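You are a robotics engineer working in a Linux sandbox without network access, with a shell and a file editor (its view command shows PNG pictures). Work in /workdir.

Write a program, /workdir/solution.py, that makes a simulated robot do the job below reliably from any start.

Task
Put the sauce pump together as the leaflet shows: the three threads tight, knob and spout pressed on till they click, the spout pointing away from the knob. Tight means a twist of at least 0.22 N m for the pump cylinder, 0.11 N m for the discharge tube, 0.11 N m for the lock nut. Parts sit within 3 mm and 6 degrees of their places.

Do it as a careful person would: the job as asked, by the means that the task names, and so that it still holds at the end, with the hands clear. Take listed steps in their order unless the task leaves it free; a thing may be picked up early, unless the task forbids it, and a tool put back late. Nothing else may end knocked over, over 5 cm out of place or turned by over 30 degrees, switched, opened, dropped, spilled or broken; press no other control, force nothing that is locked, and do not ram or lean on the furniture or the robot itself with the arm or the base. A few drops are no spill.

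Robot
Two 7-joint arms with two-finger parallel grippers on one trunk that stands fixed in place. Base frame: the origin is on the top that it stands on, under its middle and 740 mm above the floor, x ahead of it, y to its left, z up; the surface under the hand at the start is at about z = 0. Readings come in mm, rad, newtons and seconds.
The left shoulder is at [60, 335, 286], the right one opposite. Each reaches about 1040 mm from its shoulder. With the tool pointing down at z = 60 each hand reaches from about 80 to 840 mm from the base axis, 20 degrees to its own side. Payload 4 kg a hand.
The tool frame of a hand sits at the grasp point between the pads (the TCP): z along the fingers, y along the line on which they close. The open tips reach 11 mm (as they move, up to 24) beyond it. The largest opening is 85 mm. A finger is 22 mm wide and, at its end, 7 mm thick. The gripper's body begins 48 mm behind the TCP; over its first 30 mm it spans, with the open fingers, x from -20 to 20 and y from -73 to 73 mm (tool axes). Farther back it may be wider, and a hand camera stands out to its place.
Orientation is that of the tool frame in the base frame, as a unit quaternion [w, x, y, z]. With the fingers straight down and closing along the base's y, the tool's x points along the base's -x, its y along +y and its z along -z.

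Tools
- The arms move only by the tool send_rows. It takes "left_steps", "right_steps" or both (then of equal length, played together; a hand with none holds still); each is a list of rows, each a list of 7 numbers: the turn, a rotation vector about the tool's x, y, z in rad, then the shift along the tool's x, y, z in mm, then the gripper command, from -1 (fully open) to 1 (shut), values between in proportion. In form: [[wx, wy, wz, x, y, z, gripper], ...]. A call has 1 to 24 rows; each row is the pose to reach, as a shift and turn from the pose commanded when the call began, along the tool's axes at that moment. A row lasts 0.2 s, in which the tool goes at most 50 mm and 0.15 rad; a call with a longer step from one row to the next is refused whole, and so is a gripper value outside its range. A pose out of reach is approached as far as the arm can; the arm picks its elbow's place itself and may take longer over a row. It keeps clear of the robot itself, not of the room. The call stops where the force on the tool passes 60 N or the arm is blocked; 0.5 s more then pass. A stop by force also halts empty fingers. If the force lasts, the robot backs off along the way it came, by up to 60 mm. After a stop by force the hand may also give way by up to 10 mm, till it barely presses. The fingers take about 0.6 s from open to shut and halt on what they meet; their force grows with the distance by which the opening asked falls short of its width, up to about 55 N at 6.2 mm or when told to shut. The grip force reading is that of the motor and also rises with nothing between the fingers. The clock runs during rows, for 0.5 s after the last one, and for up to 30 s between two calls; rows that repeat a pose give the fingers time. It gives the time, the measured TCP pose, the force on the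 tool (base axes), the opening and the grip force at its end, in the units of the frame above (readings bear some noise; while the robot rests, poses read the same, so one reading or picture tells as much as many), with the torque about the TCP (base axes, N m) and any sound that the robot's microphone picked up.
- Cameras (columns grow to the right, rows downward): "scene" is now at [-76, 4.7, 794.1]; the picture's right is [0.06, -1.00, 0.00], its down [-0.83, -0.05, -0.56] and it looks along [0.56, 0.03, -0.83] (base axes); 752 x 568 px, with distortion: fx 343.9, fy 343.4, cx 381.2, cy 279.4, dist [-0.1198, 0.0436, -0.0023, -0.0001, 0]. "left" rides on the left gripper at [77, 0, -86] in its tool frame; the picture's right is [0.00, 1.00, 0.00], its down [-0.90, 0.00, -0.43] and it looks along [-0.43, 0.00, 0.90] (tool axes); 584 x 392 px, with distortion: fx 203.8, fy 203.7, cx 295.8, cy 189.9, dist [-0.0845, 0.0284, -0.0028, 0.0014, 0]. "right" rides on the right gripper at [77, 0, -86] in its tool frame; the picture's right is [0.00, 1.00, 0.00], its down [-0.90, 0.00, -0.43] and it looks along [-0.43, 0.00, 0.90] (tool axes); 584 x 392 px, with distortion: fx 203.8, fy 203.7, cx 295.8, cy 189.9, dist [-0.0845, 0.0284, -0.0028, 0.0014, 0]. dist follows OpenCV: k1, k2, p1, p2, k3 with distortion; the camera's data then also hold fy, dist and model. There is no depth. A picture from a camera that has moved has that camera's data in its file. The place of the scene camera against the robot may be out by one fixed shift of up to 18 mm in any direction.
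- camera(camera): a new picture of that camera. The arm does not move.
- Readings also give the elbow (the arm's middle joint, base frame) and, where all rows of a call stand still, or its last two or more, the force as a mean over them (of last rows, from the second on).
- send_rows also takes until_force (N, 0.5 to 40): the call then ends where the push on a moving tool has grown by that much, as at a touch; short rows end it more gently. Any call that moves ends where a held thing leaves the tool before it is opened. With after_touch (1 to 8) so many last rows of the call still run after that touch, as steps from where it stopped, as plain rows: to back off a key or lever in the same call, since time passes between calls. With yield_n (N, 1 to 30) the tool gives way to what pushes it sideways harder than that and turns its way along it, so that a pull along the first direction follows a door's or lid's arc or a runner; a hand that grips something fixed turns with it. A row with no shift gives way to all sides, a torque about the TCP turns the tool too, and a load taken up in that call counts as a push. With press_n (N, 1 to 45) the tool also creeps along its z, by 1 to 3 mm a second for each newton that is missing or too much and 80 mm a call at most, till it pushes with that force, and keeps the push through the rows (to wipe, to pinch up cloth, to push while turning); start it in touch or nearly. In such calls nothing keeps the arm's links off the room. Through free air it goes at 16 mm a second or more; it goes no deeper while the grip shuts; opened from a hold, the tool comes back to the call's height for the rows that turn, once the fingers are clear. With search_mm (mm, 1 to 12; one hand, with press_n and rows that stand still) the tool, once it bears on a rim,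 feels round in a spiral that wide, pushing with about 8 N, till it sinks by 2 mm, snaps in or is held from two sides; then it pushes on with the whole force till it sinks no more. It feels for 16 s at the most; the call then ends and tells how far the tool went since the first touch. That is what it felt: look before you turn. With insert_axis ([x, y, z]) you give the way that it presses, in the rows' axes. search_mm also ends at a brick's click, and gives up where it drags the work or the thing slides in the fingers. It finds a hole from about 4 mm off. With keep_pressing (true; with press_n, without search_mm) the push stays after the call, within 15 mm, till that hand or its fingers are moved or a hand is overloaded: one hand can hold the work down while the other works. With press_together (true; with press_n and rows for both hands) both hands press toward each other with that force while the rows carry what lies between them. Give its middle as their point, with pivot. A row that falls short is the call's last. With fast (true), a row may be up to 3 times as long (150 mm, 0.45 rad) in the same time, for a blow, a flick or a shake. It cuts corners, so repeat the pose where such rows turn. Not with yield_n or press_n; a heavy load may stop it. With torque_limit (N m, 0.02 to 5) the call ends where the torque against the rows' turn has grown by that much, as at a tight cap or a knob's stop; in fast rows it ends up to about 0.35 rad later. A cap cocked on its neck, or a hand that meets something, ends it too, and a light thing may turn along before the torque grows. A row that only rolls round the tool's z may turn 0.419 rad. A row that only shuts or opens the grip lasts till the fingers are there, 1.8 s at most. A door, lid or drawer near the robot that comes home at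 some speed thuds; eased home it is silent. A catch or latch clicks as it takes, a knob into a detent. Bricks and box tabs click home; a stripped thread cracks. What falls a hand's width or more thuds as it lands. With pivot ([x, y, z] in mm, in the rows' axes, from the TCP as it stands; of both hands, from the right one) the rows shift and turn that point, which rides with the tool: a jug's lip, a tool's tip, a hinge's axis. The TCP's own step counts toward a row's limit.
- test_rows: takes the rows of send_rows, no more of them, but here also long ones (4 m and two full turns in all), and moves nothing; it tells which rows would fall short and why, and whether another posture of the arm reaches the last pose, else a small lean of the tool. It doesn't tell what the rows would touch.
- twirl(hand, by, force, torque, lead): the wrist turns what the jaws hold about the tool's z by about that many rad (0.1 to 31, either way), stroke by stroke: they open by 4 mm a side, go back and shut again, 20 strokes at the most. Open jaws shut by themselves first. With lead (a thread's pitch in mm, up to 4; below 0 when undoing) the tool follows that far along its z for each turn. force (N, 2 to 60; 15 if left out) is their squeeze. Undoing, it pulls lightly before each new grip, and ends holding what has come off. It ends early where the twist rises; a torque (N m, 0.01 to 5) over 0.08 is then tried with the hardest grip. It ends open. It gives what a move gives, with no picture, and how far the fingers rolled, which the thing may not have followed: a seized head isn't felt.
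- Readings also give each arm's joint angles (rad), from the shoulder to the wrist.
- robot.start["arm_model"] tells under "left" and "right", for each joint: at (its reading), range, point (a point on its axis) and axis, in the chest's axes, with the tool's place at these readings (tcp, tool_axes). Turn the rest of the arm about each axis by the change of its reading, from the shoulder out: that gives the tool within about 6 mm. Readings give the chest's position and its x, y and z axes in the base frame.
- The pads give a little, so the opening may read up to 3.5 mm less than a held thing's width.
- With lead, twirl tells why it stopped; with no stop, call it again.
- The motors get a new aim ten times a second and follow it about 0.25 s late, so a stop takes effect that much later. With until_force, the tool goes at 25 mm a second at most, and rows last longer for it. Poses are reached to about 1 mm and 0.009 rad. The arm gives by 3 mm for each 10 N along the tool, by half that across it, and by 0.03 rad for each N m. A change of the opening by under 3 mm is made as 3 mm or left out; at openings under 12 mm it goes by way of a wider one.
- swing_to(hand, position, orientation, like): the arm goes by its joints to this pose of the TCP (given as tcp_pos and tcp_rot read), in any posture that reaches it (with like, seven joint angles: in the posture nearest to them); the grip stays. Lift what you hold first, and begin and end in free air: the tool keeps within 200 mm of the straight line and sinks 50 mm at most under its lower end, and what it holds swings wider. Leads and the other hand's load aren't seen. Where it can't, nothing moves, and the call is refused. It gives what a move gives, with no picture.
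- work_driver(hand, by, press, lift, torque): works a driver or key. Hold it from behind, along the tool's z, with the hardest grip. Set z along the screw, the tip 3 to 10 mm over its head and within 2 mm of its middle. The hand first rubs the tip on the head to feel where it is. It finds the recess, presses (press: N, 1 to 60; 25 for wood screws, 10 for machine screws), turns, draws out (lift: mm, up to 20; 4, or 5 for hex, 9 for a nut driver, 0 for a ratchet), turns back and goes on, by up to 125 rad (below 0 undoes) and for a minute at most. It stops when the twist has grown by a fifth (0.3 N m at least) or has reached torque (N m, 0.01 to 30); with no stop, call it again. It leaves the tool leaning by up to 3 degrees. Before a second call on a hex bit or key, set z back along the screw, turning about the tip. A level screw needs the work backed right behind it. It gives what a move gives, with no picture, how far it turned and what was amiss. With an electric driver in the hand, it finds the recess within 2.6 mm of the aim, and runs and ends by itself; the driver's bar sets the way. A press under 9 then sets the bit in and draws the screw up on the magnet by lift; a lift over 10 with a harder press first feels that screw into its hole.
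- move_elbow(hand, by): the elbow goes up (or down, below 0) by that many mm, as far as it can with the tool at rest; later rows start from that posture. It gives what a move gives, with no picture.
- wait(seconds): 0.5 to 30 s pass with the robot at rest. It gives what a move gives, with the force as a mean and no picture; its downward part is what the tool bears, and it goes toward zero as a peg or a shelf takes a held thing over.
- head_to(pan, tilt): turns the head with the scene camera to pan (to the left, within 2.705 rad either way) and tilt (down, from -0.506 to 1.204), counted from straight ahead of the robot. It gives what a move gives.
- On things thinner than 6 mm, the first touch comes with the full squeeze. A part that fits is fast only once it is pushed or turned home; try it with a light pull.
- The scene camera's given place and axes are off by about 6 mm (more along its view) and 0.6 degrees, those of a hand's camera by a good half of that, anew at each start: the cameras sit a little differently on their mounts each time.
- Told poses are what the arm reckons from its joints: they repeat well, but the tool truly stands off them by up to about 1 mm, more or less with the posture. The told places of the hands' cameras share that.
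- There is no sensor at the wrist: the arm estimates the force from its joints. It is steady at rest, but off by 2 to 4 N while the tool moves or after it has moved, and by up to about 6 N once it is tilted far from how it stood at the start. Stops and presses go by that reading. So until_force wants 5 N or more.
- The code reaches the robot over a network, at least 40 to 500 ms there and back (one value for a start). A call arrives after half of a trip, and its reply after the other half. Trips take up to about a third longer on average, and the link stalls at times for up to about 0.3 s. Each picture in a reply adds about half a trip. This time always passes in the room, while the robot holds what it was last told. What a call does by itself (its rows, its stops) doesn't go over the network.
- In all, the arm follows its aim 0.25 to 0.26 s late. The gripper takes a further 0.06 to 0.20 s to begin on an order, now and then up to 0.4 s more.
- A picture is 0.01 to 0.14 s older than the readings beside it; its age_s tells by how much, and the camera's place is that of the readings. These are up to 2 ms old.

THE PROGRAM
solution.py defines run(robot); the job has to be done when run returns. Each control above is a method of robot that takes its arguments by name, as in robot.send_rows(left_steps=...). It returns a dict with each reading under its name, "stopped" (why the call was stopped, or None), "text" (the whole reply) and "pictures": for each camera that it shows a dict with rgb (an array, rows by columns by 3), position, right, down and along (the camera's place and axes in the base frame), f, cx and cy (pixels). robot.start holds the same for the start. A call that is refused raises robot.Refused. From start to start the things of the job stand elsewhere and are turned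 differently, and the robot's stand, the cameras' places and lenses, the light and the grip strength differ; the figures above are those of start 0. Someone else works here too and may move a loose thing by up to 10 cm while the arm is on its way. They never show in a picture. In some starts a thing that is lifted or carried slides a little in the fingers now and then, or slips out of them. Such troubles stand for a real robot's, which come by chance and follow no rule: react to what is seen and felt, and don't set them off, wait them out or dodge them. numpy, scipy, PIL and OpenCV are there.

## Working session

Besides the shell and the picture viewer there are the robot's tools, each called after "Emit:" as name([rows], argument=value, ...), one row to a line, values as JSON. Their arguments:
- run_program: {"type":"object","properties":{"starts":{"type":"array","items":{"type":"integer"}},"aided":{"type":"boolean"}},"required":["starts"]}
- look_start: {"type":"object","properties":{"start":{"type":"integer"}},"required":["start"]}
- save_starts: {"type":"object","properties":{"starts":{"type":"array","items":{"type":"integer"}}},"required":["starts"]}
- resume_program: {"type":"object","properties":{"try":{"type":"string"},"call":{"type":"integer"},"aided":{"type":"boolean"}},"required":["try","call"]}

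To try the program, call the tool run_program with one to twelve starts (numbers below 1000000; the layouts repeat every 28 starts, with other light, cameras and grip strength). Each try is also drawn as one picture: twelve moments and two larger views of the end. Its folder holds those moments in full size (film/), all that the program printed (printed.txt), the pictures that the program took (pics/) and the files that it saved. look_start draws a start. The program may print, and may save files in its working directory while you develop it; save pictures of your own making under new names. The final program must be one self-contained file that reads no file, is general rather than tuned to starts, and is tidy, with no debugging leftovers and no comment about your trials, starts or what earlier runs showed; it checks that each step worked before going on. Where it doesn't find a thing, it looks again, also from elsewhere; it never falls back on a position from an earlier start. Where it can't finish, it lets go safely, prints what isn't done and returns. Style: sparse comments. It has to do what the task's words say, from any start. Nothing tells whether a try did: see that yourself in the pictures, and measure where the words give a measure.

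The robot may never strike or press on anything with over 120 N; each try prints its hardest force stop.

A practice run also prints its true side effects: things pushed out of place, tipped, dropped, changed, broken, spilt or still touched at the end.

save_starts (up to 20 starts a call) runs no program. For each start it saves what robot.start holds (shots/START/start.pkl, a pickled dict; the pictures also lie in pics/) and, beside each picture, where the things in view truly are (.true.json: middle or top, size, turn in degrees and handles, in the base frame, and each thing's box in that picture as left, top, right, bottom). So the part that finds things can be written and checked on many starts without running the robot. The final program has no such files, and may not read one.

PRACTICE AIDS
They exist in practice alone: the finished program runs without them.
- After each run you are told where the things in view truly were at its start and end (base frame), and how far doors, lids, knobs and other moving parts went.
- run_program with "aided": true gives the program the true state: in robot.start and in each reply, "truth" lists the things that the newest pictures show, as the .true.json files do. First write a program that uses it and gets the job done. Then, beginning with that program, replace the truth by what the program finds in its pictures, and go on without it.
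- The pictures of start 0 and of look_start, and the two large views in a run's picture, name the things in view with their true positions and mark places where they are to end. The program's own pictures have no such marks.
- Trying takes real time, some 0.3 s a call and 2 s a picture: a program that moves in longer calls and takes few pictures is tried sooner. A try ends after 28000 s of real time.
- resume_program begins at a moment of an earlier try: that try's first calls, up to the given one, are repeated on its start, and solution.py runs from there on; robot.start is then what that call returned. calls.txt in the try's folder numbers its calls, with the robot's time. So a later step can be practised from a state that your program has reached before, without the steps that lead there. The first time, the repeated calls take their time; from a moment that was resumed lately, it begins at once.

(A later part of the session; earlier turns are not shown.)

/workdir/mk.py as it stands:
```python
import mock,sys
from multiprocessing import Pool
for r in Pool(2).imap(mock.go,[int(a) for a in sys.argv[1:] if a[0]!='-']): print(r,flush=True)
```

```bash
cd /workdir && cat src/d_arm.py src/j_handling.py
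```

```text
FULLY_OPEN = 85.0


class Trouble(Exception):
    """A step did not go as planned."""


class Missing(Trouble):
    """A part could not be found."""


class Reversed(Trouble):
    """The held part is upside down, which its looks did not tell."""


class Dropped(Exception):
    """The held part left the fingers."""


def steps_along(path, shift=45.0, turn=0.14):
    """Poses along a path, as few as the limits of a row allow. After a long leg the corner is repeated, lest it be cut."""
    steps, count = [], 0
    for a, b in zip(path, path[1:]):
        far, turned = gap(a, b)
        steps += [a] * (count > 1)
        count = int(np.ceil(max(far / shift, turned / turn, 1e-6)))
        steps += [blend(a, b, (k + 1) / count) for k in range(count)]
    return steps


class Arm:
    def __init__(self, rig, name):
        start = rig.robot.start
        self.rig, self.robot, self.name = rig, rig.robot, name
        self.kin = Kinematics(start["arm_model"][name], pose(start["chest position"], np.array(start["chest axes"]).T))
        self.aim = self.T
        self.opening = FULLY_OPEN
        self.part, self.held, self.gripped, self.touched, self.trail = None, None, FULLY_OPEN, False, []
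        self.mount = inverse(self.T) @ told_place(start["pictures"][name])
        self.correction = np.eye(4)

    def reading(self, key):
        return np.array(self.rig.state[f"{self.name}_{key}"], float)

    @property
    def T(self):
        return pose(self.reading("tcp_pos"), Rotation.from_quat(np.roll(self.reading("tcp_rot"), -1)).as_matrix())

    @property
    def q(self):
        return self.reading("joint angles")

    @property
    def width(self):
        return float(self.reading("grip_width"))

    @property
    def force(self):
        return self.reading("wrist_force")

    def command(self, tool, **arguments):
        reply = self.rig.state = getattr(self.robot, tool)(**arguments)
        self.rig.heard += sounds(reply)
        return reply

    def send(self, goals, **options):
        """Plays the goals as rows; tells why it stopped, if it did."""
        grip = float(np.clip(1 - self.opening / 42.6, -1, 1))
        for first in range(0, len(goals), 24):
            steps = inverse(self.aim) @ np.array(goals[first:first + 24])
            rows = [[*map(float, rotvec(s[:3, :3])), *map(float, s[:3, 3]), grip] for s in steps]
            stopped = self.command("send_rows", **{f"{self.name}_steps": rows}, **options)["stopped"]
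            last = self.aim @ steps[-1]
            self.aim = self.T if stopped or "press_n" in options else pose(last[:3, 3], axes_from(last[:3, 2], last[:3, 0]))
            if stopped and self.part and "left the tool" in stopped:
                raise Dropped(f"the {self.part.name} slipped from the fingers")
            if stopped:
                return stopped
        return None

    def move(self, *goals, shift=45.0, turn=0.14, **options):
        return self.send(steps_along([self.aim, *goals], shift, turn), **options)

    def grip(self, opening, rows=1):
        self.opening = opening
        return self.send([self.aim] * rows)

    def aimed_at(self, goal):
        """The pose to command so that the tool, lagging as it does now, comes to the goal."""
        return goal @ inverse(self.T) @ self.aim

    def settle(self, goal, within=0.35, tries=3):
        for _ in range(tries):
            far, turned = gap(self.T, goal)
            if far < within and turned < 0.006:
                break
            self.move(self.aimed_at(blend(self.T, goal, 0.85)))

    def links(self, q):
        _, points, _ = self.kin.forward(q)
        shares = np.linspace(0, 1, 6)[:, None]
        centres = np.concatenate([points[:, None, a] + shares * (points[:, None, b] - points[:, None, a])
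                                  for a, b in ((2, 3), (3, 5))], 1)
        return np.concatenate([centres, np.full(centres.shape[:2] + (1,), 60.0)], 2)

    def body(self):
        """The hand and what it holds, as spheres."""
        load = apply(self.held, self.part.skin) if self.part else np.zeros((0, 3))
        return np.vstack([hand_spheres(max(self.opening, self.width)), np.pad(load, ((0, 0), (0, 1)), constant_values=2.0)])

    def effort(self, goals, solids):
        """How awkward each goal is for the arm; infinite where it is out of reach."""
        costs = np.full(len(goals), np.inf)
        for flipped, (q, reached) in enumerate(self.kin.postures(goals) if len(goals) else ()):
            margin = np.maximum(self.kin.margin(q), 0.01)
            bend = np.abs(q[:, 5]) + 1e-3
            fine = reached & (margin > 0.12) & (bend > 0.3) & (clearance(self.links(q), solids) > 15)
            cost = 2.0 * flipped + 0.12 * np.abs(q - self.q).max(axis=1) + 0.25 / margin + 0.25 / bend**2
            costs = np.minimum(costs, np.where(fine, cost, np.inf))
        return costs

    def track(self, path, q=None):
        """The joint angles that the controller will take along the path, and whether each pose is within reach."""
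        q, taken = self.q if q is None else q, []
        for goal in path:
            q, reached = self.kin.solve(goal[None], q, 3)
            taken.append((q[0], reached[0]))
        return map(np.array, zip(*taken))

    def can_follow(self, path, solids, slack):
        """Whether the arm gets along the path, clear of its joints' ends, of a straight wrist and of the solids."""
        q, reached = self.track(path)
        return (reached.all() and self.kin.margin(q).min() > min(slack, self.kin.margin(self.q) - 0.06)
                and np.abs(q[:, 5]).min() > min(0.22, abs(self.q[5]) - 0.05)
                and clearance(self.links(q), solids).min() > min(8.0, clearance(self.links(self.q[None]), solids)[0] - 2))

    def raised(self, T, height):
        """The pose lifted to a height, drawn in where the arm would be too short or the wrist too bent."""
        if height <= T[2, 3]:
            return T
        inward = unit((self.kin.points[1] - T[:3, 3]) * (1, 1, 0))
        poses = np.array([shifted(T, UP * (height - T[2, 3]) + back * inward) for back in range(0, 301, 20)])
        q = self.kin.seeds(poses)
        return poses[np.argmax((q[:, 3] > 0.6) & (np.abs(q[:, 5]) < 1.82))]

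    def ways_up(self, T, height):
        """Ways from a pose up to a height: straight, or first back along the tool or aside."""
        yield [T, self.raised(T, height)]
        for out in [T @ pose((0, 0, -70))] + [shifted(T, 40 * heading(a) + 10 * UP) for a in np.arange(6) * np.pi / 3]:
            yield [T, out, self.raised(out, height)]

    def arrivals(self, way):
        """Postures at the way's end from which the arm can go back along it to a good posture at its start."""
        ends = [self.track(steps_along(way, 30.0, 0.12), q[0]) for q, reached in self.kin.postures(way[0][None]) if reached[0]]
        return [q[-1] for q, reached in ends if reached.all()]

    def routes(self, goal, clear):
        yield [self.T, goal]
        floor = min(self.T[2, 3], goal[2, 3])
        for height in [floor + 40] + [h for h in (130, 190, 250, 320, 400) if h > floor + 60]:
            up, down = (next(filter(clear, self.ways_up(T, height)), None) for T in (self.T, goal))
            if up and down:
                yield up + down[::-1]
                here = self.kin.solve(up[-1][None], self.q)[0][0]
                for there in self.arrivals(down):
                    yield [*up, *self.kin.forward(np.linspace(here, there, 14)[1:-1])[0], *down[::-1]]

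    def route(self, goal, solids, onward, margin, slack=0.08):
        body, ends = self.body(), np.array([self.T, goal])
        room = clearance(carried(body, ends), solids)

        def clear(way):
            path = np.array(steps_along(way, 12.0, 0.07))
            to_end = np.linalg.norm(path[:, None, :3, 3] - ends[:, :3, 3], axis=2)
            return (clearance(carried(body, path), solids) >= np.minimum(margin, (room - 1.5 + 0.1 * to_end).min(axis=1))).all()

        return next((way for way in self.routes(goal, clear)
                     if clear(way) and self.can_follow(steps_along(way + list(onward), 30.0, 0.12), solids, slack)), None)

    def lift_elbow(self, tolerated):
        best, reached = self.kin.solve(self.T[None], self.q, 40, 0.5)
        rise = self.kin.forward(best)[1][0, 3, 2] - self.reading("elbow")[2]
        if reached[0] and rise > tolerated:
            self.command("move_elbow", hand=self.name, by=float(rise))
            self.aim = self.T

    def swing(self, goal, solids, branch):
        """Changes posture high above the work."""
        for height in (380, 450):
            a, b = self.raised(self.T, height), self.raised(goal, height)
            way, postures = self.route(a, solids, (), 10.0), self.arrivals([goal, b])[branch:]
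            if way and postures:
                self.move(*way[1:])
                turn = np.roll(Rotation.from_matrix(b[:3, :3]).as_quat(), 1)
                try:
                    self.command("swing_to", hand=self.name, position=b[:3, 3].tolist(), orientation=turn.tolist(),
                                 like=postures[0].tolist())
                except self.robot.Refused:
                    continue
                self.aim = self.T
                return

    def back_out(self, solids):
        """Returns to a high pose that the arm has passed before."""
        for T in [T for T in reversed(self.trail) if T[2, 3] > self.T[2, 3] + 30][:6]:
            way = self.route(T, solids, (), 6.0)
            if way:
                self.move(*way[1:])
                return

    def travel(self, goal, solids, onward=(), insist=True):
        """Goes to the goal clear of the solids, in a posture from which the onward poses can be reached too."""
        self.lift_elbow(45.0)
        remedies = [lambda: self.lift_elbow(4.0), lambda: self.swing(goal, solids, 0), lambda: self.back_out(solids),
                    lambda: self.swing(goal, solids, 1)]
        for remedy in remedies * insist + [None]:
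            way = next(filter(None, (self.route(goal, solids, onward, *room) for room in ((14.0, 0.18), (14.0,), (3.0,)))), None)
            if way:
                self.aim, self.trail = self.T, (self.trail + way[:-1])[-30:]
                stopped = self.move(*way[1:])
                far, turned = gap(self.T, goal)
                if not stopped and far < 6 and turned < 0.05:
                    return
            if remedy:
                remedy()
        raise Trouble(f"the {self.name} arm found no way to {goal[:3, 3].round()}")

    def camera_pose(self, eye, towards, down):
        """The tool pose that puts the camera at `eye`, looking at a point."""
        along = unit(towards - eye)
        return pose(eye, axes_from(along, np.cross(down, along))) @ inverse(self.mount)

    def picture(self):
        return View(self.robot.camera(camera=self.name)["pictures"][self.name], self)


def told_place(picture):
    return pose(picture["position"], axes_from(picture["along"], picture["right"]))


def sounds(reply):
    return [line for line in reply["text"].splitlines() if re.search(r"sound|heard|click|thud|crack", line)]
SLACK, LIFT = 12.0, 30.0
DEPTH_TRUST = 0.3  # a single camera tells distance poorly


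class Handler(Bench):
    """Picks parts up, turns them the right way up and puts them down."""

    def chances(self, arm, part, T, ways):
        """For the part at T, per way of holding it: the cost and the part's pose, spun about its axis if it is round."""
        top = np.arctan2(T[2, 1], T[2, 0]) if abs(T[2, 2]) < 0.98 else 0.0
        spins = np.array([T @ roll(top + a) for a in part.spins] if part.round else [T])
        tools = spins[None] @ np.array([way[0] for way in ways])[:, None]
        costs = np.where((tools[..., 2, 2] < 0.03) & (np.abs(tools[..., 2, 1]) < 0.75), 0.0, np.inf)
        costs += 1.5 * np.abs(tools[..., 2, 1]) + 0.8 * (1 + tools[..., 2, 2]) ** 2
        things, own, widths = self.things(part), part.solids(T), np.array([way[1] for way in ways])
        for width in set(widths):
            shut, wide = hand_spheres(width), hand_spheres(min(FULLY_OPEN, width + SLACK))
            for spheres, back, up, solids, least in (
                    (shut, 0, 0, self.surfaces(), 1.0), (HAND_BODY, 0, 0, self.surfaces(), 5.0),
                    (shut, 0, 0, own, -0.6), (shut, 0, 0, things, 1.0),
                    (wide, 0, 0, self.surfaces(), 1.0), (wide, 0, 0, things, 1.0), (wide, 25, 0, things + own, 2.0),
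                    (wide, 50, 0, things + own, 3.0), (shut, 0, 15, things, 1.5), (shut, 0, LIFT, things, 3.0)):
                live = np.isfinite(costs) & (widths == width)[:, None]
                room = clearance(carried(spheres, pose(up * UP) @ tools[live] @ pose((0, 0, -back))), solids, 8.0)
                costs[live] += np.where(room < least, np.inf, 0.2 * (8 - room) * (solids is things))
        live = np.isfinite(costs)
        costs[live] += np.maximum(*(arm.effort(tools[live] @ pose((0, 0, -back)), self.solids(part)) for back in (0, 50)))
        return costs.min(axis=1), spins[costs.argmin(axis=1)]

    def plan(self, part, ways, places):
        """The cheapest arm, way, pose of the part now and pose at one of the (pose, cost) places; None if there is none."""
        best = (np.inf, None)
        for arm, now in [(arm, T) for arm in self.arms.values() for T in part.same_poses(part.T)]:
            first, starts = self.chances(arm, part, now, ways)
            first += [way[2] + 2.0 * self.failures.get((part.name, arm.name, way[0].tobytes()), 0) for way in ways]
            first += 0.5 * (gap(arm.T, PARKING[arm.name])[0] < 30)
            for T, extra in places:
                usable = np.flatnonzero(first + extra < best[0])
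                if len(usable):
                    second, ends = self.chances(arm, part, T, [ways[k] for k in usable])
                    total = first[usable] + second + extra
                    k = total.argmin()
                    if total[k] < best[0]:
                        best = (total[k], (arm, ways[usable[k]], starts[usable[k]], ends[k]))
        return best

    def free_spots(self, part, count=3):
        """Places on the board with the most room round them."""
        grid = np.array([(u, v, BOARD_TOP) for u in range(-240, 241, 12) for v in range(-150, 61, 12)], float)
        points = apply(self.board, grid)
        room = np.full(len(grid), 75.0)
        for solid in self.things(part):
            tall = max(solid.T[2, 3] + solid.half[-1] - 40, 0)
            room = np.minimum(room, solid.distance(points + 3 * UP) - min(0.25 * tall, 30))
        worth, spots = room - 0.04 * np.abs(grid[:, 0] - 40) + 0.05 * grid[:, 1], []
        for _ in range(count):
            k = worth.argmax()
            spots.append((points[k], (75 - room[k]) / 30))
            worth[np.linalg.norm(points - points[k], axis=1) < 70] = -np.inf
        return spots

    def put_down_places(self, part, rests, turns):
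        """Poses at free spots. Where the fingers need it, a part that can't topple may be let go 4 mm over the board."""
        places = [(resting(part, rot(UP * turn) @ rest, spot + 4 * UP * (part.height * abs(rest[2, 2]) < 40)), cost)
                  for spot, cost in self.free_spots(part) for rest in rests for turn in turns]
        room = clearance(carried(np.pad(part.skin, ((0, 0), (0, 1))), np.array([T for T, _ in places])), self.things(part))
        return [place for place, space in zip(places, room) if space > 6]

    def next_move(self, part, seat):
        """How to take the part: to its seat if that can be done well, else to a spot where it rests better."""
        direct = self.plan(part, part.grasps(True), [(seat, 0.0)])
        if direct[0] < 7.0:
            return direct[1], True
        ways = part.grasps(False)
        for rests, turns in part.layings():
            places = self.put_down_places(part, rests, turns)
            if not part.round or abs(rests[0][2, 2]) < 0.4:
                places = [(T, cost + self.cost_after(part, self.fallen(part, T), seat)) for T, cost in places]
            cost, plan = self.plan(part, ways, places)
            if plan and (direct[1] is None or (cost < direct[0] + 4 and part.name not in self.moved)):
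                return plan, False
        if direct[1] is None:
            raise Trouble(f"no hand can take the {part.name}")
        return direct[1], True

    def cost_after(self, part, T, seat):
        """What the next move would cost with the part put down at T."""
        before, part.T = part.T, T
        if part.round:
            cost = self.plan(part, part.grasps(False), self.put_down_places(part, part.rests()[:1], [0.0])[:1])[0]
        else:
            cost = self.plan(part, part.grasps(True), [(seat, 0.0)])[0]
        part.T = before
        return cost

    def fallen(self, part, T):
        """How the part comes to rest when it is let go at T, just over the board."""
        axes = axes_from(UP, T[:3, 0]) if T[2, 2] > 0.7 else T[:3, :3]
        return resting(part, axes, np.r_[apply(T, part.middle)[:2], self.board[2, 3] + BOARD_TOP])

    def levelled(self, part):
        """The part's pose, set level on what bears it if it plainly stands there."""
        if part.T[2, 2] < 0.95:
            return part.T
        T = pose(axes=axes_from(UP, part.T[:3, 0]))
        T = shifted(T, part.centre - apply(T, part.middle))
        at_home = part.home is not None and norm(T[:3, 3] - (self.board @ part.home)[:3, 3]) < 4
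        space = T[2, 3] - (self.board @ part.home)[2, 3] if at_home else hover(part, T, self.board)
        foot = apply(inverse(self.board) @ T, part.skin[part.skin[:, 2] < 1])
        borne = (np.abs(foot[:, :2] - BOARD_MIDDLE) < BOARD_HALF).all(axis=1).mean()
        plain = part.T[2, 2] > 0.995 or (part.size < 25 and borne in (0, 1))
        return shifted(T, -space * UP) if plain and abs(space) < 2.5 else part.T

    def examine(self, part, views):
        """Measures a loose part in close views. Tells whether all is still much as it was thought to be."""
        before, others = part.T, self.things(part)
        found = settle_on(part, before, views, others, 3.0, self.board)
        if (part.size < 25 and part.home is None) or found[1] < 0.7:
            found = try_rests(part, found, views, others, self.board)
        if found[1] < 0.8:
            found = polish(part, found, views, others, 12, self.board)
        gone, centre = self.recheck(views, part), part.centre
        part.T = settle_on(part, found[0], views, others, 1.0, self.board)[0] if found[1] > ALIKE - 0.13 else None
        if part.T is None:
            self.mistaken.append((part, centre))
            gone.append(centre)
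        for point in gone[-1:]:
            self.search_around(views, point)
        self.locate(part, centre)
        part.T = self.levelled(part)
        if part.plain and part.T[:3, 2] @ before[:3, 2] < -0.5:
            part.T = part.end_over_end(part.T)
        if part.round:
            part.T = part.T @ pose(axes=axes_from(UP, part.T[:3, :3].T @ before[:3, 0]))
        far, turned = gap(before @ pose(part.middle), part.T @ pose(part.middle))
        return not gone and far < 5 and turned < 0.15

    def take(self, arm, part, way):
        """Grips the part and lifts it. Tells whether it did, or found things changed first."""
        grip, width, _ = way
        self.make_way(arm)
        arm.grip(FULLY_OPEN if width > 40 else 70.0)
        tool = part.T @ grip
        views = self.study(arm, tool @ pose((0, 0, -50)), part.centre, [tool, shifted(tool, LIFT * UP)])
        if not views:
            raise Trouble(f"the {arm.name} hand can't get at the {part.name}")
        if not self.examine(part, views):
            return False
        before = part.T
        self.close_on(arm, part, way)
        arm.move(shifted(arm.aim, LIFT * UP), shift=8.0)
        self.check_grip(arm)
        if isinstance(part, Seal) and self.measure_held(arm, [arm.picture()]) < 0.22:
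            self.let_go(arm)
            part.T = before
        return arm.part is part

    def off_ground(self, tool, width):
        """The tool's pose, raised if the fingers would touch the board or the table."""
        return shifted(tool, UP * max(0.0, 1.2 - clearance(carried(hand_spheres(width), tool[None]), self.surfaces())[0]))

    def pinch_lightly(self, arm, seal, width):
        """Shuts on the seal, and anew a little wider till the motor feels next to nothing."""
        squeezes = seal.on_peg if seal.T[2, 3] > self.board[2, 3] + BOARD_TOP + 4 else seal.off_peg
        opening = width - squeezes[0]
        squeezes.rotate(-1)
        arm.grip(opening)
        for _ in range(7):
            force = float(arm.reading("gripper_force"))
            if force < 1.0:
                return
            opening += 0.25 + 0.06 * min(force, 8.0)
            arm.grip(width + 7)
            arm.grip(opening)

    def close_on(self, arm, part, way):
        grip, width, _ = way
        tool = self.off_ground(part.T @ grip, width)
        arm.opening = min(FULLY_OPEN, width + SLACK)
        arm.travel(tool @ pose((0, 0, -45)), self.solids(), [tool, shifted(tool, LIFT * UP)])
        if arm.move(tool, shift=8.0, until_force=12.0):
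            arm.move(tool @ pose((0, 0, -50)))
            raise Trouble(f"the fingers met something at the {part.name}")
        arm.settle(tool, 0.6, 2)
        if isinstance(part, Seal):
            self.pinch_lightly(arm, part, width)
        else:
            arm.grip(max(0.0, width - part.squeeze))
        held = inverse(arm.T) @ part.T
        held[1, 3] -= apply(held @ grip, UP * (finger_reach(width) - 5))[1]
        arm.part, arm.held, arm.gripped, arm.touched, part.T = part, held, arm.width, False, None
        self.released.discard(part.name)
        if not -5.0 < arm.width - width < 2.5 or (width > part.squeeze + 1 and arm.width < width - part.squeeze - 0.5):
            self.let_go(arm)
            raise Trouble(f"the fingers missed the {part.name}")

    def check_grip(self, arm):
        if arm.width < arm.gripped - 1.5:
            raise Dropped(f"the {arm.part.name} slipped from the fingers")

    def let_go(self, arm):
        """Opens the hand and draws it back."""
        part = arm.part
        part.T, arm.part = arm.T @ arm.held, None
        arm.grip(min(FULLY_OPEN, arm.gripped + SLACK + 2))
        arm.aim = arm.T
        arm.move(arm.aim @ pose((0, 0, -50)), shift=15.0)

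    def measure_held(self, arm, views):
        """Finds how the part sits between the fingers. It may have slid downward or swung round."""
        part, views = arm.part, [view.in_hand() for view in views]
        pivot = apply(inverse(arm.held), (0, 0, finger_reach(arm.width) - 7))
        down = axes_from(-arm.T[2, :3] * (1, 0, 1))
        turns = np.array([0.01, 0.03, 0.01]) * (not isinstance(part, Ball))
        spin = freedom(0, (0, 0, 0.04 * isinstance(part, Spout)), arm.held[:3, :3])
        free = np.hstack([freedom((0.9, 0.9, 0.15), axes=down), freedom(0, turns), spin])
        T, support = fit(part.shape, arm.held, views, free, pivot=pivot, layer=part.layer)
        deeper = (T[:3, 3] - arm.held[:3, 3]) @ down[:, 0]
        found = (shifted(T, -(1 - DEPTH_TRUST) * deeper * down[:, 0]), support)
        for slid in (3.0, 8.0):
            free = np.hstack([freedom((0.25, 0.8, 3.0), axes=down), freedom(0, turns * (1, 2, 1))])
            T, support = fit(part.shape, shifted(arm.held, slid * down[:, 2]), views, free, pivot=pivot, layer=part.layer)
            if support > found[1] + 0.04 and (apply(T, part.middle) - apply(arm.held, part.middle)) @ down[:, 2] > 1.5:
                found, arm.touched = (T, support), False
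        for swing in (0.25, -0.25, 0.5, -0.5) if found[1] < 0.7 * part.usual and turns.any() else ():
            start = motion(np.r_[0, 0, 0, swing * EY], apply(arm.held, pivot)) @ arm.held
            free = np.hstack([freedom((1.0, 0.8, 2.0), axes=down), freedom(0, turns * (1, 3, 1))])
            T, support = fit(part.shape, start, views, free, pivot=pivot, layer=part.layer)
            if support > found[1] + 0.12:
                found = (T, support)
        arm.held = found[0]
        return found[1]

    def tool_for(self, arm, T):
        """The tool's pose that brings the held part to T; a round part may be spun about its axis."""
        return T @ inverse(arm.held)

    def put_down(self, arm, T):
        part, tool = arm.part, self.tool_for(arm, T)
        arm.travel(shifted(tool, LIFT * UP), self.solids(), [tool, tool @ pose((0, 0, -50))])
        self.check_grip(arm)
        self.measure_held(arm, [arm.picture()])
        tool = self.off_ground(self.tool_for(arm, shifted(T, -(hover(part, T, self.board) + 0.3) * UP)), arm.gripped)
        arm.move(shifted(tool, 6 * UP), shift=10.0)
        arm.move(arm.aimed_at(tool), shift=1.6, until_force=8.0)
        self.let_go(arm)
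        part.T = self.fallen(part, T)
        self.moved.add(part.name)

    def fetch(self, part, seat):
        """Gets the part into a hand that can mount it. Gives the arm, and the seat's pose spun to suit that hand."""
        for _ in range(8):
            self.locate(part)
            (arm, way, part.T, end), final = self.next_move(part, seat)
            key = (part.name, arm.name, way[0].tobytes())
            self.failures[key] = self.failures.get(key, 0) + 1
            taken = self.take(arm, part, way)
            self.failures[key] -= 1
            if taken and final:
                return arm, end
            if taken:
                self.put_down(arm, end)
        raise Trouble(f"the {part.name} could not be brought into the hand")

    def set_aside(self, arm):
        """Puts the held part down at a free spot, lying or standing as it is held."""
        part = arm.part
        now = (arm.T @ arm.held)[:3, :3]
        rests = [axes_from(rest[:, 2], now[:, 0]) if part.round and abs(rest[2, 2]) > 0.99 else rest
                 for rest in part.rests() if not 0.09 < abs(rest[2, 2]) < 0.99 or not part.round]
        places = [(T @ roll(spin), cost) for T, cost in self.put_down_places(part, rests, SPINS[::2])
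                  for spin in (SPINS[::4] if part.round and abs(T[2, 2]) < 0.99 else (0,))]
        tools = np.array([self.tool_for(arm, T) for T, _ in places])
        costs = arm.effort(tools, self.solids()) + [cost + gap(arm.T, T)[1] for (_, cost), T in zip(places, tools)]
        costs[clearance(carried(hand_spheres(min(FULLY_OPEN, arm.gripped + SLACK + 2)), tools), self.solids()) < 1] = np.inf
        if not np.isfinite(costs.min()):
            raise Trouble(f"there is no room to put the {part.name} down")
        self.put_down(arm, places[costs.argmin()][0])

    def look_again(self, part):
        """Finds a loose part anew, from above."""
        near, part.T = part.centre * (1, 1, 0), None
        self.locate(part, near)
```

```bash
cd /workdir && cat exp/dev.py exp/x1.py lg.sh build.py; export OMP_NUM_THREADS=1 OPENBLAS_NUM_THREADS=1; python3 build.py && (time python3 mk.py 84 | tail -8); python3 build.py exp/dev.py exp/x1.py
```

```text
import pickle,time,os,glob,json,traceback,functools,sys
np.set_printoptions(suppress=True,precision=2,linewidth=200)
LOG=open('log.txt','a',buffering=1)
CALLS=[0]; THUMBS=[]; BENCH=[None]
_p=print
def log(*a): _p(f"[{BENCH[0].state['clock']:.0f}s c{CALLS[0]}]",*a,file=LOG)
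class Spy:
    def __init__(s,r): s.r=r; s.start=r.start; s.Refused=r.Refused
    def __getattr__(s,n):
        f=getattr(s.r,n)
        def g(**k):
            CALLS[0]+=1
            try: r=f(**k)
            except s.Refused as e: log('REFUSED',n,e); raise
            if n!='camera':
                extra=[l for l in r['text'].splitlines() if not re.match(r'(clock|left_|right_|chest|head|left joints|right joints)',l) and l.strip()]
                extra=[l for l in extra if 'as was asked' not in l and 'amount asked' not in l]
                if extra or n not in('send_rows','move_elbow'): log('  >',n,{a:b for a,b in k.items() if 'steps' not in a and a not in('position','orientation','like')},' | '.join(extra).replace('the commanded pose','').replace(' is now the measured one','')[:300].split('now lies')[0])
            return r
        return g
def thumb(view,items,c,text,half=45,solids=()):
    x,y=np.clip(np.int32(view.project(np.array(c,float))),0,[583,391]); x0,y0=x-half,y-half; sc=240/(2*half)
    im=cv2.copyMakeBorder(view.rgb[...,::-1],300,300,300,300,0)[y0+300:y0+300+2*half,x0+300:x0+300+2*half]
    im=cv2.resize(im,(240,240),interpolation=cv2.INTER_CUBIC)
    for k,(shape,T) in enumerate(items):
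        p,_,_=shape.edges(apply(inverse(T),view.eye)); p=apply(T,p)
        for uv in view.project(p[view.sees(p,solids)]) if len(p) else ():
            cv2.circle(im,tuple(np.int32(((uv-(x0,y0)+.5)*sc-.5)*8)),7,((0,255,0),(255,0,255),(255,255,0))[k%3],-1,cv2.LINE_AA,3)
    text=f'{len(THUMBS)} {text}'
    cv2.putText(im,text,(2,13),0,.45,(0,0,0),3); cv2.putText(im,text,(2,13),0,.45,(255,255,255),1)
    os.makedirs('th',exist_ok=True); cv2.imwrite(f'th/{len(THUMBS):03d}.jpg',im); THUMBS.append(text); return len(THUMBS)-1
def half_for(view,part,T): return int(np.clip(1.15*part.size*204/norm(view.eye-apply(T,part.middle))+12,35,150))
def inB(T,p=(0,0,0)): return apply(inverse(BENCH[0].board)@T,p).round(1)
def tilt(T): return round(float(np.degrees(np.arccos(np.clip(T[2,2],-1,1)))),1)
def after(cls,name):
    def deco(h):
        f=getattr(cls,name)
        @functools.wraps(f)
        def g(s,*a,**k):
            t=time.process_time()
            try: r=f(s,*a,**k)
            except (Trouble,Dropped) as e: log('  !',name,e); raise
            h(s,r,time.process_time()-t,*a,**k); return r
        setattr(cls,name,g)
    return deco
@after(Bench,'search')
def _(s,r,t,views,*a): log(f'search {t:.1f}s',len(views),'views; missing',[p.name for p in s.loose() if p.T is None])
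@after(Bench,'get_bearings')
def _(s,r,t):
    log(f'bearings {t:.1f}s',s.board[:3,3],[(a.correction[:3,3]) for a in s.arms.values()])
    log('  ',' | '.join(f'{p.name} {inB(p.T,p.middle).round().astype(int)} t{tilt(p.T):.0f}' for p in s.parts.values() if p.T is not None))
@after(Bench,'recheck')
def _(s,r,t,*a):
    if r: log('GONE',[apply(inverse(s.board),c).round() for c in r],[p.name for p in s.loose() if p.T is None])
@after(Handler,'next_move')
def _(s,r,t,part,seat):
    (arm,way,T,end),final=r; G=T@way[0]; E=end@way[0]
    log(f'plan {part.name} {t:.1f}s',arm.name,'final' if final else f'to {inB(end)} t{tilt(end)}','w',way[1],'pitch',round(180-tilt(way[0])),'tool tilt',round(180-tilt(G)),'->',round(180-tilt(E)),'from',inB(T,part.middle),'t',tilt(T))
@after(Handler,'examine')
def _(s,r,t,part,views):
    k=[thumb(v,[(part.shape,part.T)],part.centre,part.name,half_for(v,part,part.T)) for v in views]
    log(f'examine {part.name} {t:.1f}s',r,inB(part.T,part.middle),'t',tilt(part.T),'like %.2f'%settle_on(part,part.T,views,s.things(part),1.,s.board)[1],'th',k)
@after(Handler,'take')
def _(s,r,t,arm,part,way):
    if r: log('taken',part.name,'width %.1f/%.1f now %.1f'%(arm.gripped,way[1],arm.width),'grip',s.state[arm.name+'_gripper_force'])
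_mh=Handler.measure_held
def mh(s,arm,views,*a):
    h=arm.held; r=_mh(s,arm,views,*a); p=arm.part; v=views[-1].in_hand()
    k=thumb(v,[(p.shape,arm.held)],apply(arm.held,p.middle),'held '+p.name,half_for(v,p,arm.held))
    log('held',p.name,'%.2f'%r,'d',apply(arm.held,p.middle)-apply(h,p.middle),np.degrees(rotvec(arm.held[:3,:3]@h[:3,:3].T)).round(1),'end',arm.held[:3,3],'th',k); return r
Handler.measure_held=mh
import types
_m=sys.modules['solmod']=types.ModuleType('solmod')
for _c in (Arm,Part,Ball,Seal,Plate,Spout,Solid,Shape,Kinematics,View): _c.__module__='solmod'; setattr(_m,_c.__name__,_c)
def save(s,tag):
    d={k:v for k,v in s.__dict__.items() if k!='robot'}; r=s.robot; d['state']={k:v for k,v in s.state.items() if k!='pictures'}
    for a in s.arms.values(): a.robot=a.rig=None
    pickle.dump((d,CALLS[0],s.state['clock']),open(f'ck_{CALLS[0]}.pkl','wb'))
    for a in s.arms.values(): a.robot,a.rig=r,s
    log('=== checkpoint',tag)
VIEWS=[]
_pic=Arm.picture
def pic(arm):
    v=_pic(arm); os.makedirs('vw',exist_ok=True); d={k:x for k,x in v.__dict__.items() if k not in('arm','rgb')}; d['png']=cv2.imencode('.png',v.rgb)[1]; d['hand']=arm.name
    pickle.dump(d,open(f'vw/{CALLS[0]}.pkl','wb')); return v
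Arm.picture=pic
def begin(robot,cls):
    r=Spy(robot)
    if 'arm_model' in robot.start and robot.start['clock']==0:
        s=BENCH[0]=cls(r); return s,True
    st=os.getcwd().split('start')[-1]; C=[]
    for f in sorted(glob.glob(f'/workdir/runs/*_start{st}/ck_*.pkl'))[::-1][:60]:
        try: d,c,clock=pickle.load(open(f,'rb'))
        except Exception: continue
        C.append((abs(clock-robot.start['clock'])+sum(norm(np.subtract(d['state'][h+'_tcp_pos'],robot.start[h+'_tcp_pos'])) for h in HANDS),f))
    d,c,clock=pickle.load(open(min(C)[1],'rb')); print('checkpoint',min(C))
    s=BENCH[0]=cls.__new__(cls); s.released=set(); s.doubted=[]; s.unsure=[]; s.locked=False; s.__dict__.update(d); s.moved=set(s.moved); s.robot=r; s.state=robot.start; CALLS[0]=c
    for a in s.arms.values(): a.robot,a.rig=r,s; a.touched=False; a.kin.low[3]=0.2
    if isinstance(getattr(s,'last',None),str): s.last=s.arms[s.last]
    s.plate=s.parts['bridge plate']
    for p in kit():
        q=s.parts[p.name]; q.__class__=p.__class__; q.__dict__.update({k:v for k,v in p.__dict__.items() if k not in('T','seat') and not (k=='sided' and k in q.__dict__)})
    return s,False
def truth(s,cam,*names):
    T=s.robot.camera(camera=cam).get('truth') or []
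    return [(t['name'][-8:],apply(inverse(s.board),t['centre']).round(1).tolist(),t['yaw'],t['tilt'],t['foot_top_z']) for t in T if t['name'] in names]
TW=[]; YAWS=[False]
_send=Arm.send
def send(arm,goals,**o):
    r=_send(arm,goals,**o)
    if 'torque_limit' in o: log('   stroke',len(goals),'z %.1f'%arm.T[2,3],'F',arm.force.round(),'M %.2f'%arm.reading('torque')[2],'w',arm.width,'g',arm.reading('gripper_force'),'STOP' if r else '')
    return r
Arm.send=send
TN={'white ball':'large valve ball','blue ball':'small valve ball','seal':'cylinder seal','cylinder':'pump cylinder','first collar':'gauging collar','second collar':'gauging collar','spring':'return spring','washer':'spring washer','knob':'pump knob','spout':'pump spout'}
AIDED=[False]
def tr(s,arm,*parts): return truth(s,arm.name,*[TN.get(n,n) for n in parts]) if AIDED[0] else ''
def st(s,arm,tag='',*more):
    log(tag,'tcp',inB(arm.T),'yaw %.1f t%.1f'%(np.degrees(np.arctan2(arm.T[1,0],arm.T[0,0])),180-tilt(arm.T)),'F',arm.force,'w',arm.width,*more)
@after(Assembler,'sight_pump')
def _(s,r,t,V):
    shape=s.pump(); top=apply(s.body.T,(0,0,max(q.seat[2,3]+q.height for q in s.mounted())*.7)); s.V=V
    log(f'pump {t:.1f}s sup {s.support:.2f} moved {r:.1f}',inB(s.body.T)[:2],np.degrees(rotvec((inverse(s.board)@s.body.T)[:3,:3]))[2].round(1),[thumb(v,[(shape,s.body.T)],top,'pump',90) for v in V])
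@after(Assembler,'sight_mouth')
def _(s,r,t,V,u,mouth):
    v=V[-1]; near=s.pump().around(np.array([u,0,mouth]),30.); log('mouth off (tool)',v.tool[:3,:3].T@r,[thumb(v,[(near,shifted(s.body.T,r))],apply(s.body.T,(u,0,mouth)),'mouth',40)])
@after(Assembler,'probe')
def _(s,r,t,arm,entry,depth):
    x=''
    if AIDED[0]:
        L=s.robot.camera(camera=arm.name).get('truth') or []; T={t['name']:t for t in L}; p=arm.part; n=TN.get(p.name,p.name)
        me=min([t for t in L if t['name']==n],key=lambda t:norm(np.array(t['centre'])-arm.T[:3,3]),default=None); end=apply(inverse(s.body.T),(arm.T@arm.held)[:3,3])
        tg='discharge tube' if p.name in('lock nut','spout') else 'plunger' if end[2]>112 and p.name!='plunger' else 'pump cylinder' if p.name=='plunger' else 'pump body'
        if me and tg in T:
            c=np.array(T[tg]['centre'],float)
            if tg=='pump body': c+=heading(np.radians(T[tg]['yaw']))*(BIG_PORT if end[0]<0 else SMALL_PORT)
            if p.name=='bridge plate': c+=s.body.T[:3,0]*24
            if p.name=='spout': c+=s.body.T[:3,0]*28.3
            lev=axes_from(UP,np.cross(entry[:3,1],UP)); e=lev.T@(np.array(me['centre'])-c); x=f"ERR {e[0]:.1f} {e[1]:.1f} tilt {me['tilt']} z {me['foot_top_z']} tgtilt {T[tg]['tilt']}"
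    log(f'   probe {arm.part.name} sunk {r:.1f}/{depth:.1f} end',apply(inverse(s.body.T),(arm.T@arm.held)[:3,3]).round(1),'F',arm.force.round(),x)
@after(Assembler,'holds_fast')
def _(s,r,t,arm): log('   fast',r)
@after(Assembler,'push')
def _(s,r,t,arm,lowest,limit): log('   push',*PU,'lowest %.1f'%lowest,'w',arm.width,'CLICK' if s.clicked() else 'no click',tr(s,arm,'knob','spout','pump body')); PU.clear()
PU=[]
_mv=Arm.move
def mv(arm,*g,**o):
    r=_mv(arm,*g,**o)
    if o.get('shift')==1.0: PU.append('%.1f:%.0f'%(arm.T[2,3],arm.force[2]))
    return r
Arm.move=mv
@after(Assembler,'insert')
def _(s,r,t,arm,*a): pass
@after(Assembler,'tighten')
def _(s,r,t,arm,th,n,enough): log('   tighten',r,'need %.2f'%enough,*TW,tr(s,arm,arm.part.name,'pump body','bridge plate')); TW.clear()
_ins=Assembler.inspect
def ins(s,part):
    ok,D=_ins(s,part); T=part.T@D; like=s.likeness
    log(f'inspect {part.name} like {like:.2f} d',D[:3,3].round(1),'rot',np.degrees(rotvec(D[:3,:3])).round(1),[thumb(v,[(part.shape,T)],apply(T,part.middle),'is '+part.name,half_for(v,part,T)) for v in s.V],ok); return ok,D
Assembler.inspect=ins
@after(Assembler,'carry_out')
def _(s,r,t,name,*a):
    log(tr(s,s.last,name,'pump body',*(['bridge plate','plunger'] if name in('lock nut','guide bush','spout') else []))); s.V=None; save(s,name)
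_print=print
def print(*a,**k):
    _print(*a,**k)
    if not k and BENCH[0]: log('PRINT',*a)
@after(Assembler,'swivel')
def _(s,r,t,part,turn): log('swivel',part.name,'%.1f'%np.degrees(turn),tr(s,s.last,'bridge plate','pump body','lock nut','discharge tube','spout'))
@after(Assembler,'true_plate')
def _(s,r,t,*a): log('true_plate hole',apply(s.parts['bridge plate'].seat,BIG_PORT*EX).round(1),tr(s,s.last,'bridge plate','pump body','lock nut','discharge tube','pump cylinder'))
LASTT=[None]
_cam=Spy.__getattr__
def _ga(s,n):
    g=_cam(s,n)
    if n!='camera': return g
    def h(**k):
        r=g(**k); LASTT[0]=r.get('truth'); return r
    return h
Spy.__getattr__=_ga
def yaws(*names):
    T={t['name']:t['yaw'] for t in LASTT[0] or []}
    return '/'.join('%g'%T[n] if n in T else '?' for n in names)
@after(Assembler,'follow')
def _(s,r,t,arm,T,spread):
    x='M%.0f w%.1f g%.0f (%.1f)'%(100*arm.reading('torque')[2],arm.width,arm.reading('gripper_force'),np.degrees(yaw(inverse(s.board)@r)))
    n=s.plate.seat is not None
    if AIDED[0]: x+=' z%.1f '%arm.T[2,3]+yaws('pump body',*['discharge tube','bridge plate']*n,TN.get(arm.part.name,arm.part.name))
    TW.append(x+';')
def run(robot):
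    s,fresh=begin(robot,Assembler); P=s.parts; AIDED[0]='truth' in s.robot.camera(camera='left')
    try:
        if fresh: s.get_bearings(); save(s,'bearings')
        for name,*step in s.steps():
            if P[name].seat is None: s.carry_out(name,*step)
        print('DONE',s.unsure)
    except Exception: log(traceback.format_exc()); print(traceback.format_exc()[-200:])
    if s.fixtures: s.stand_clear()
#!/bin/bash
cat runs/*$1/log.txt | sed -E 's/\.0([],) ])/\1/g; s/ +/ /g; s/np.float64//g' | cut -c1-${2:-230}
import sys,glob
parts=[open(f).read().rstrip('\n') for f in sorted(glob.glob('/workdir/src/*.py'))]
args=sys.argv[1:]
open('/workdir/lib.py','w').write('\n\n\n'.join(parts)+'\n')
parts+=[open(f).read().rstrip('\n') for f in args]
open('/workdir/solution.py','w').write('\n\n\n'.join(parts)+'\n')multiprocessing.pool.RemoteTraceback: 
"""
Traceback (most recent call last):
  File "/workdir/mock.py", line 94, in go
    try: s.carry_out(name,*step)
         ~~~~~~~~~~~^^^^^^^^^^^^
  File "/workdir/lib.py", line 2273, in carry_out
    return step(part, u, z, *how)
  File "/workdir/lib.py", line 2211, in lock_plate
    if not self.locked:
           ^^^^^^^^^^^
AttributeError: 'Assembler' object has no attribute 'locked'. Did you mean: 'clicked'?
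"""

The above exception was the direct cause of the following exception:

Traceback (most recent call last):
  File "/workdir/mk.py", line 3, in <module>
    for r in Pool(2).imap(mock.go,[int(a) for a in sys.argv[1:] if a[0]!='-']): print(r,flush=True)
             ~~~~~~~~~~~~^^^^^^^^^^^^^^^^^^^^^^^^^^^^^^^^^^^^^^^^^^^^^^^^^^^^^
AttributeError: 'Assembler' object has no attribute 'locked'

real	1m9.608s
user	1m9.259s
sys	0m0.160s
```

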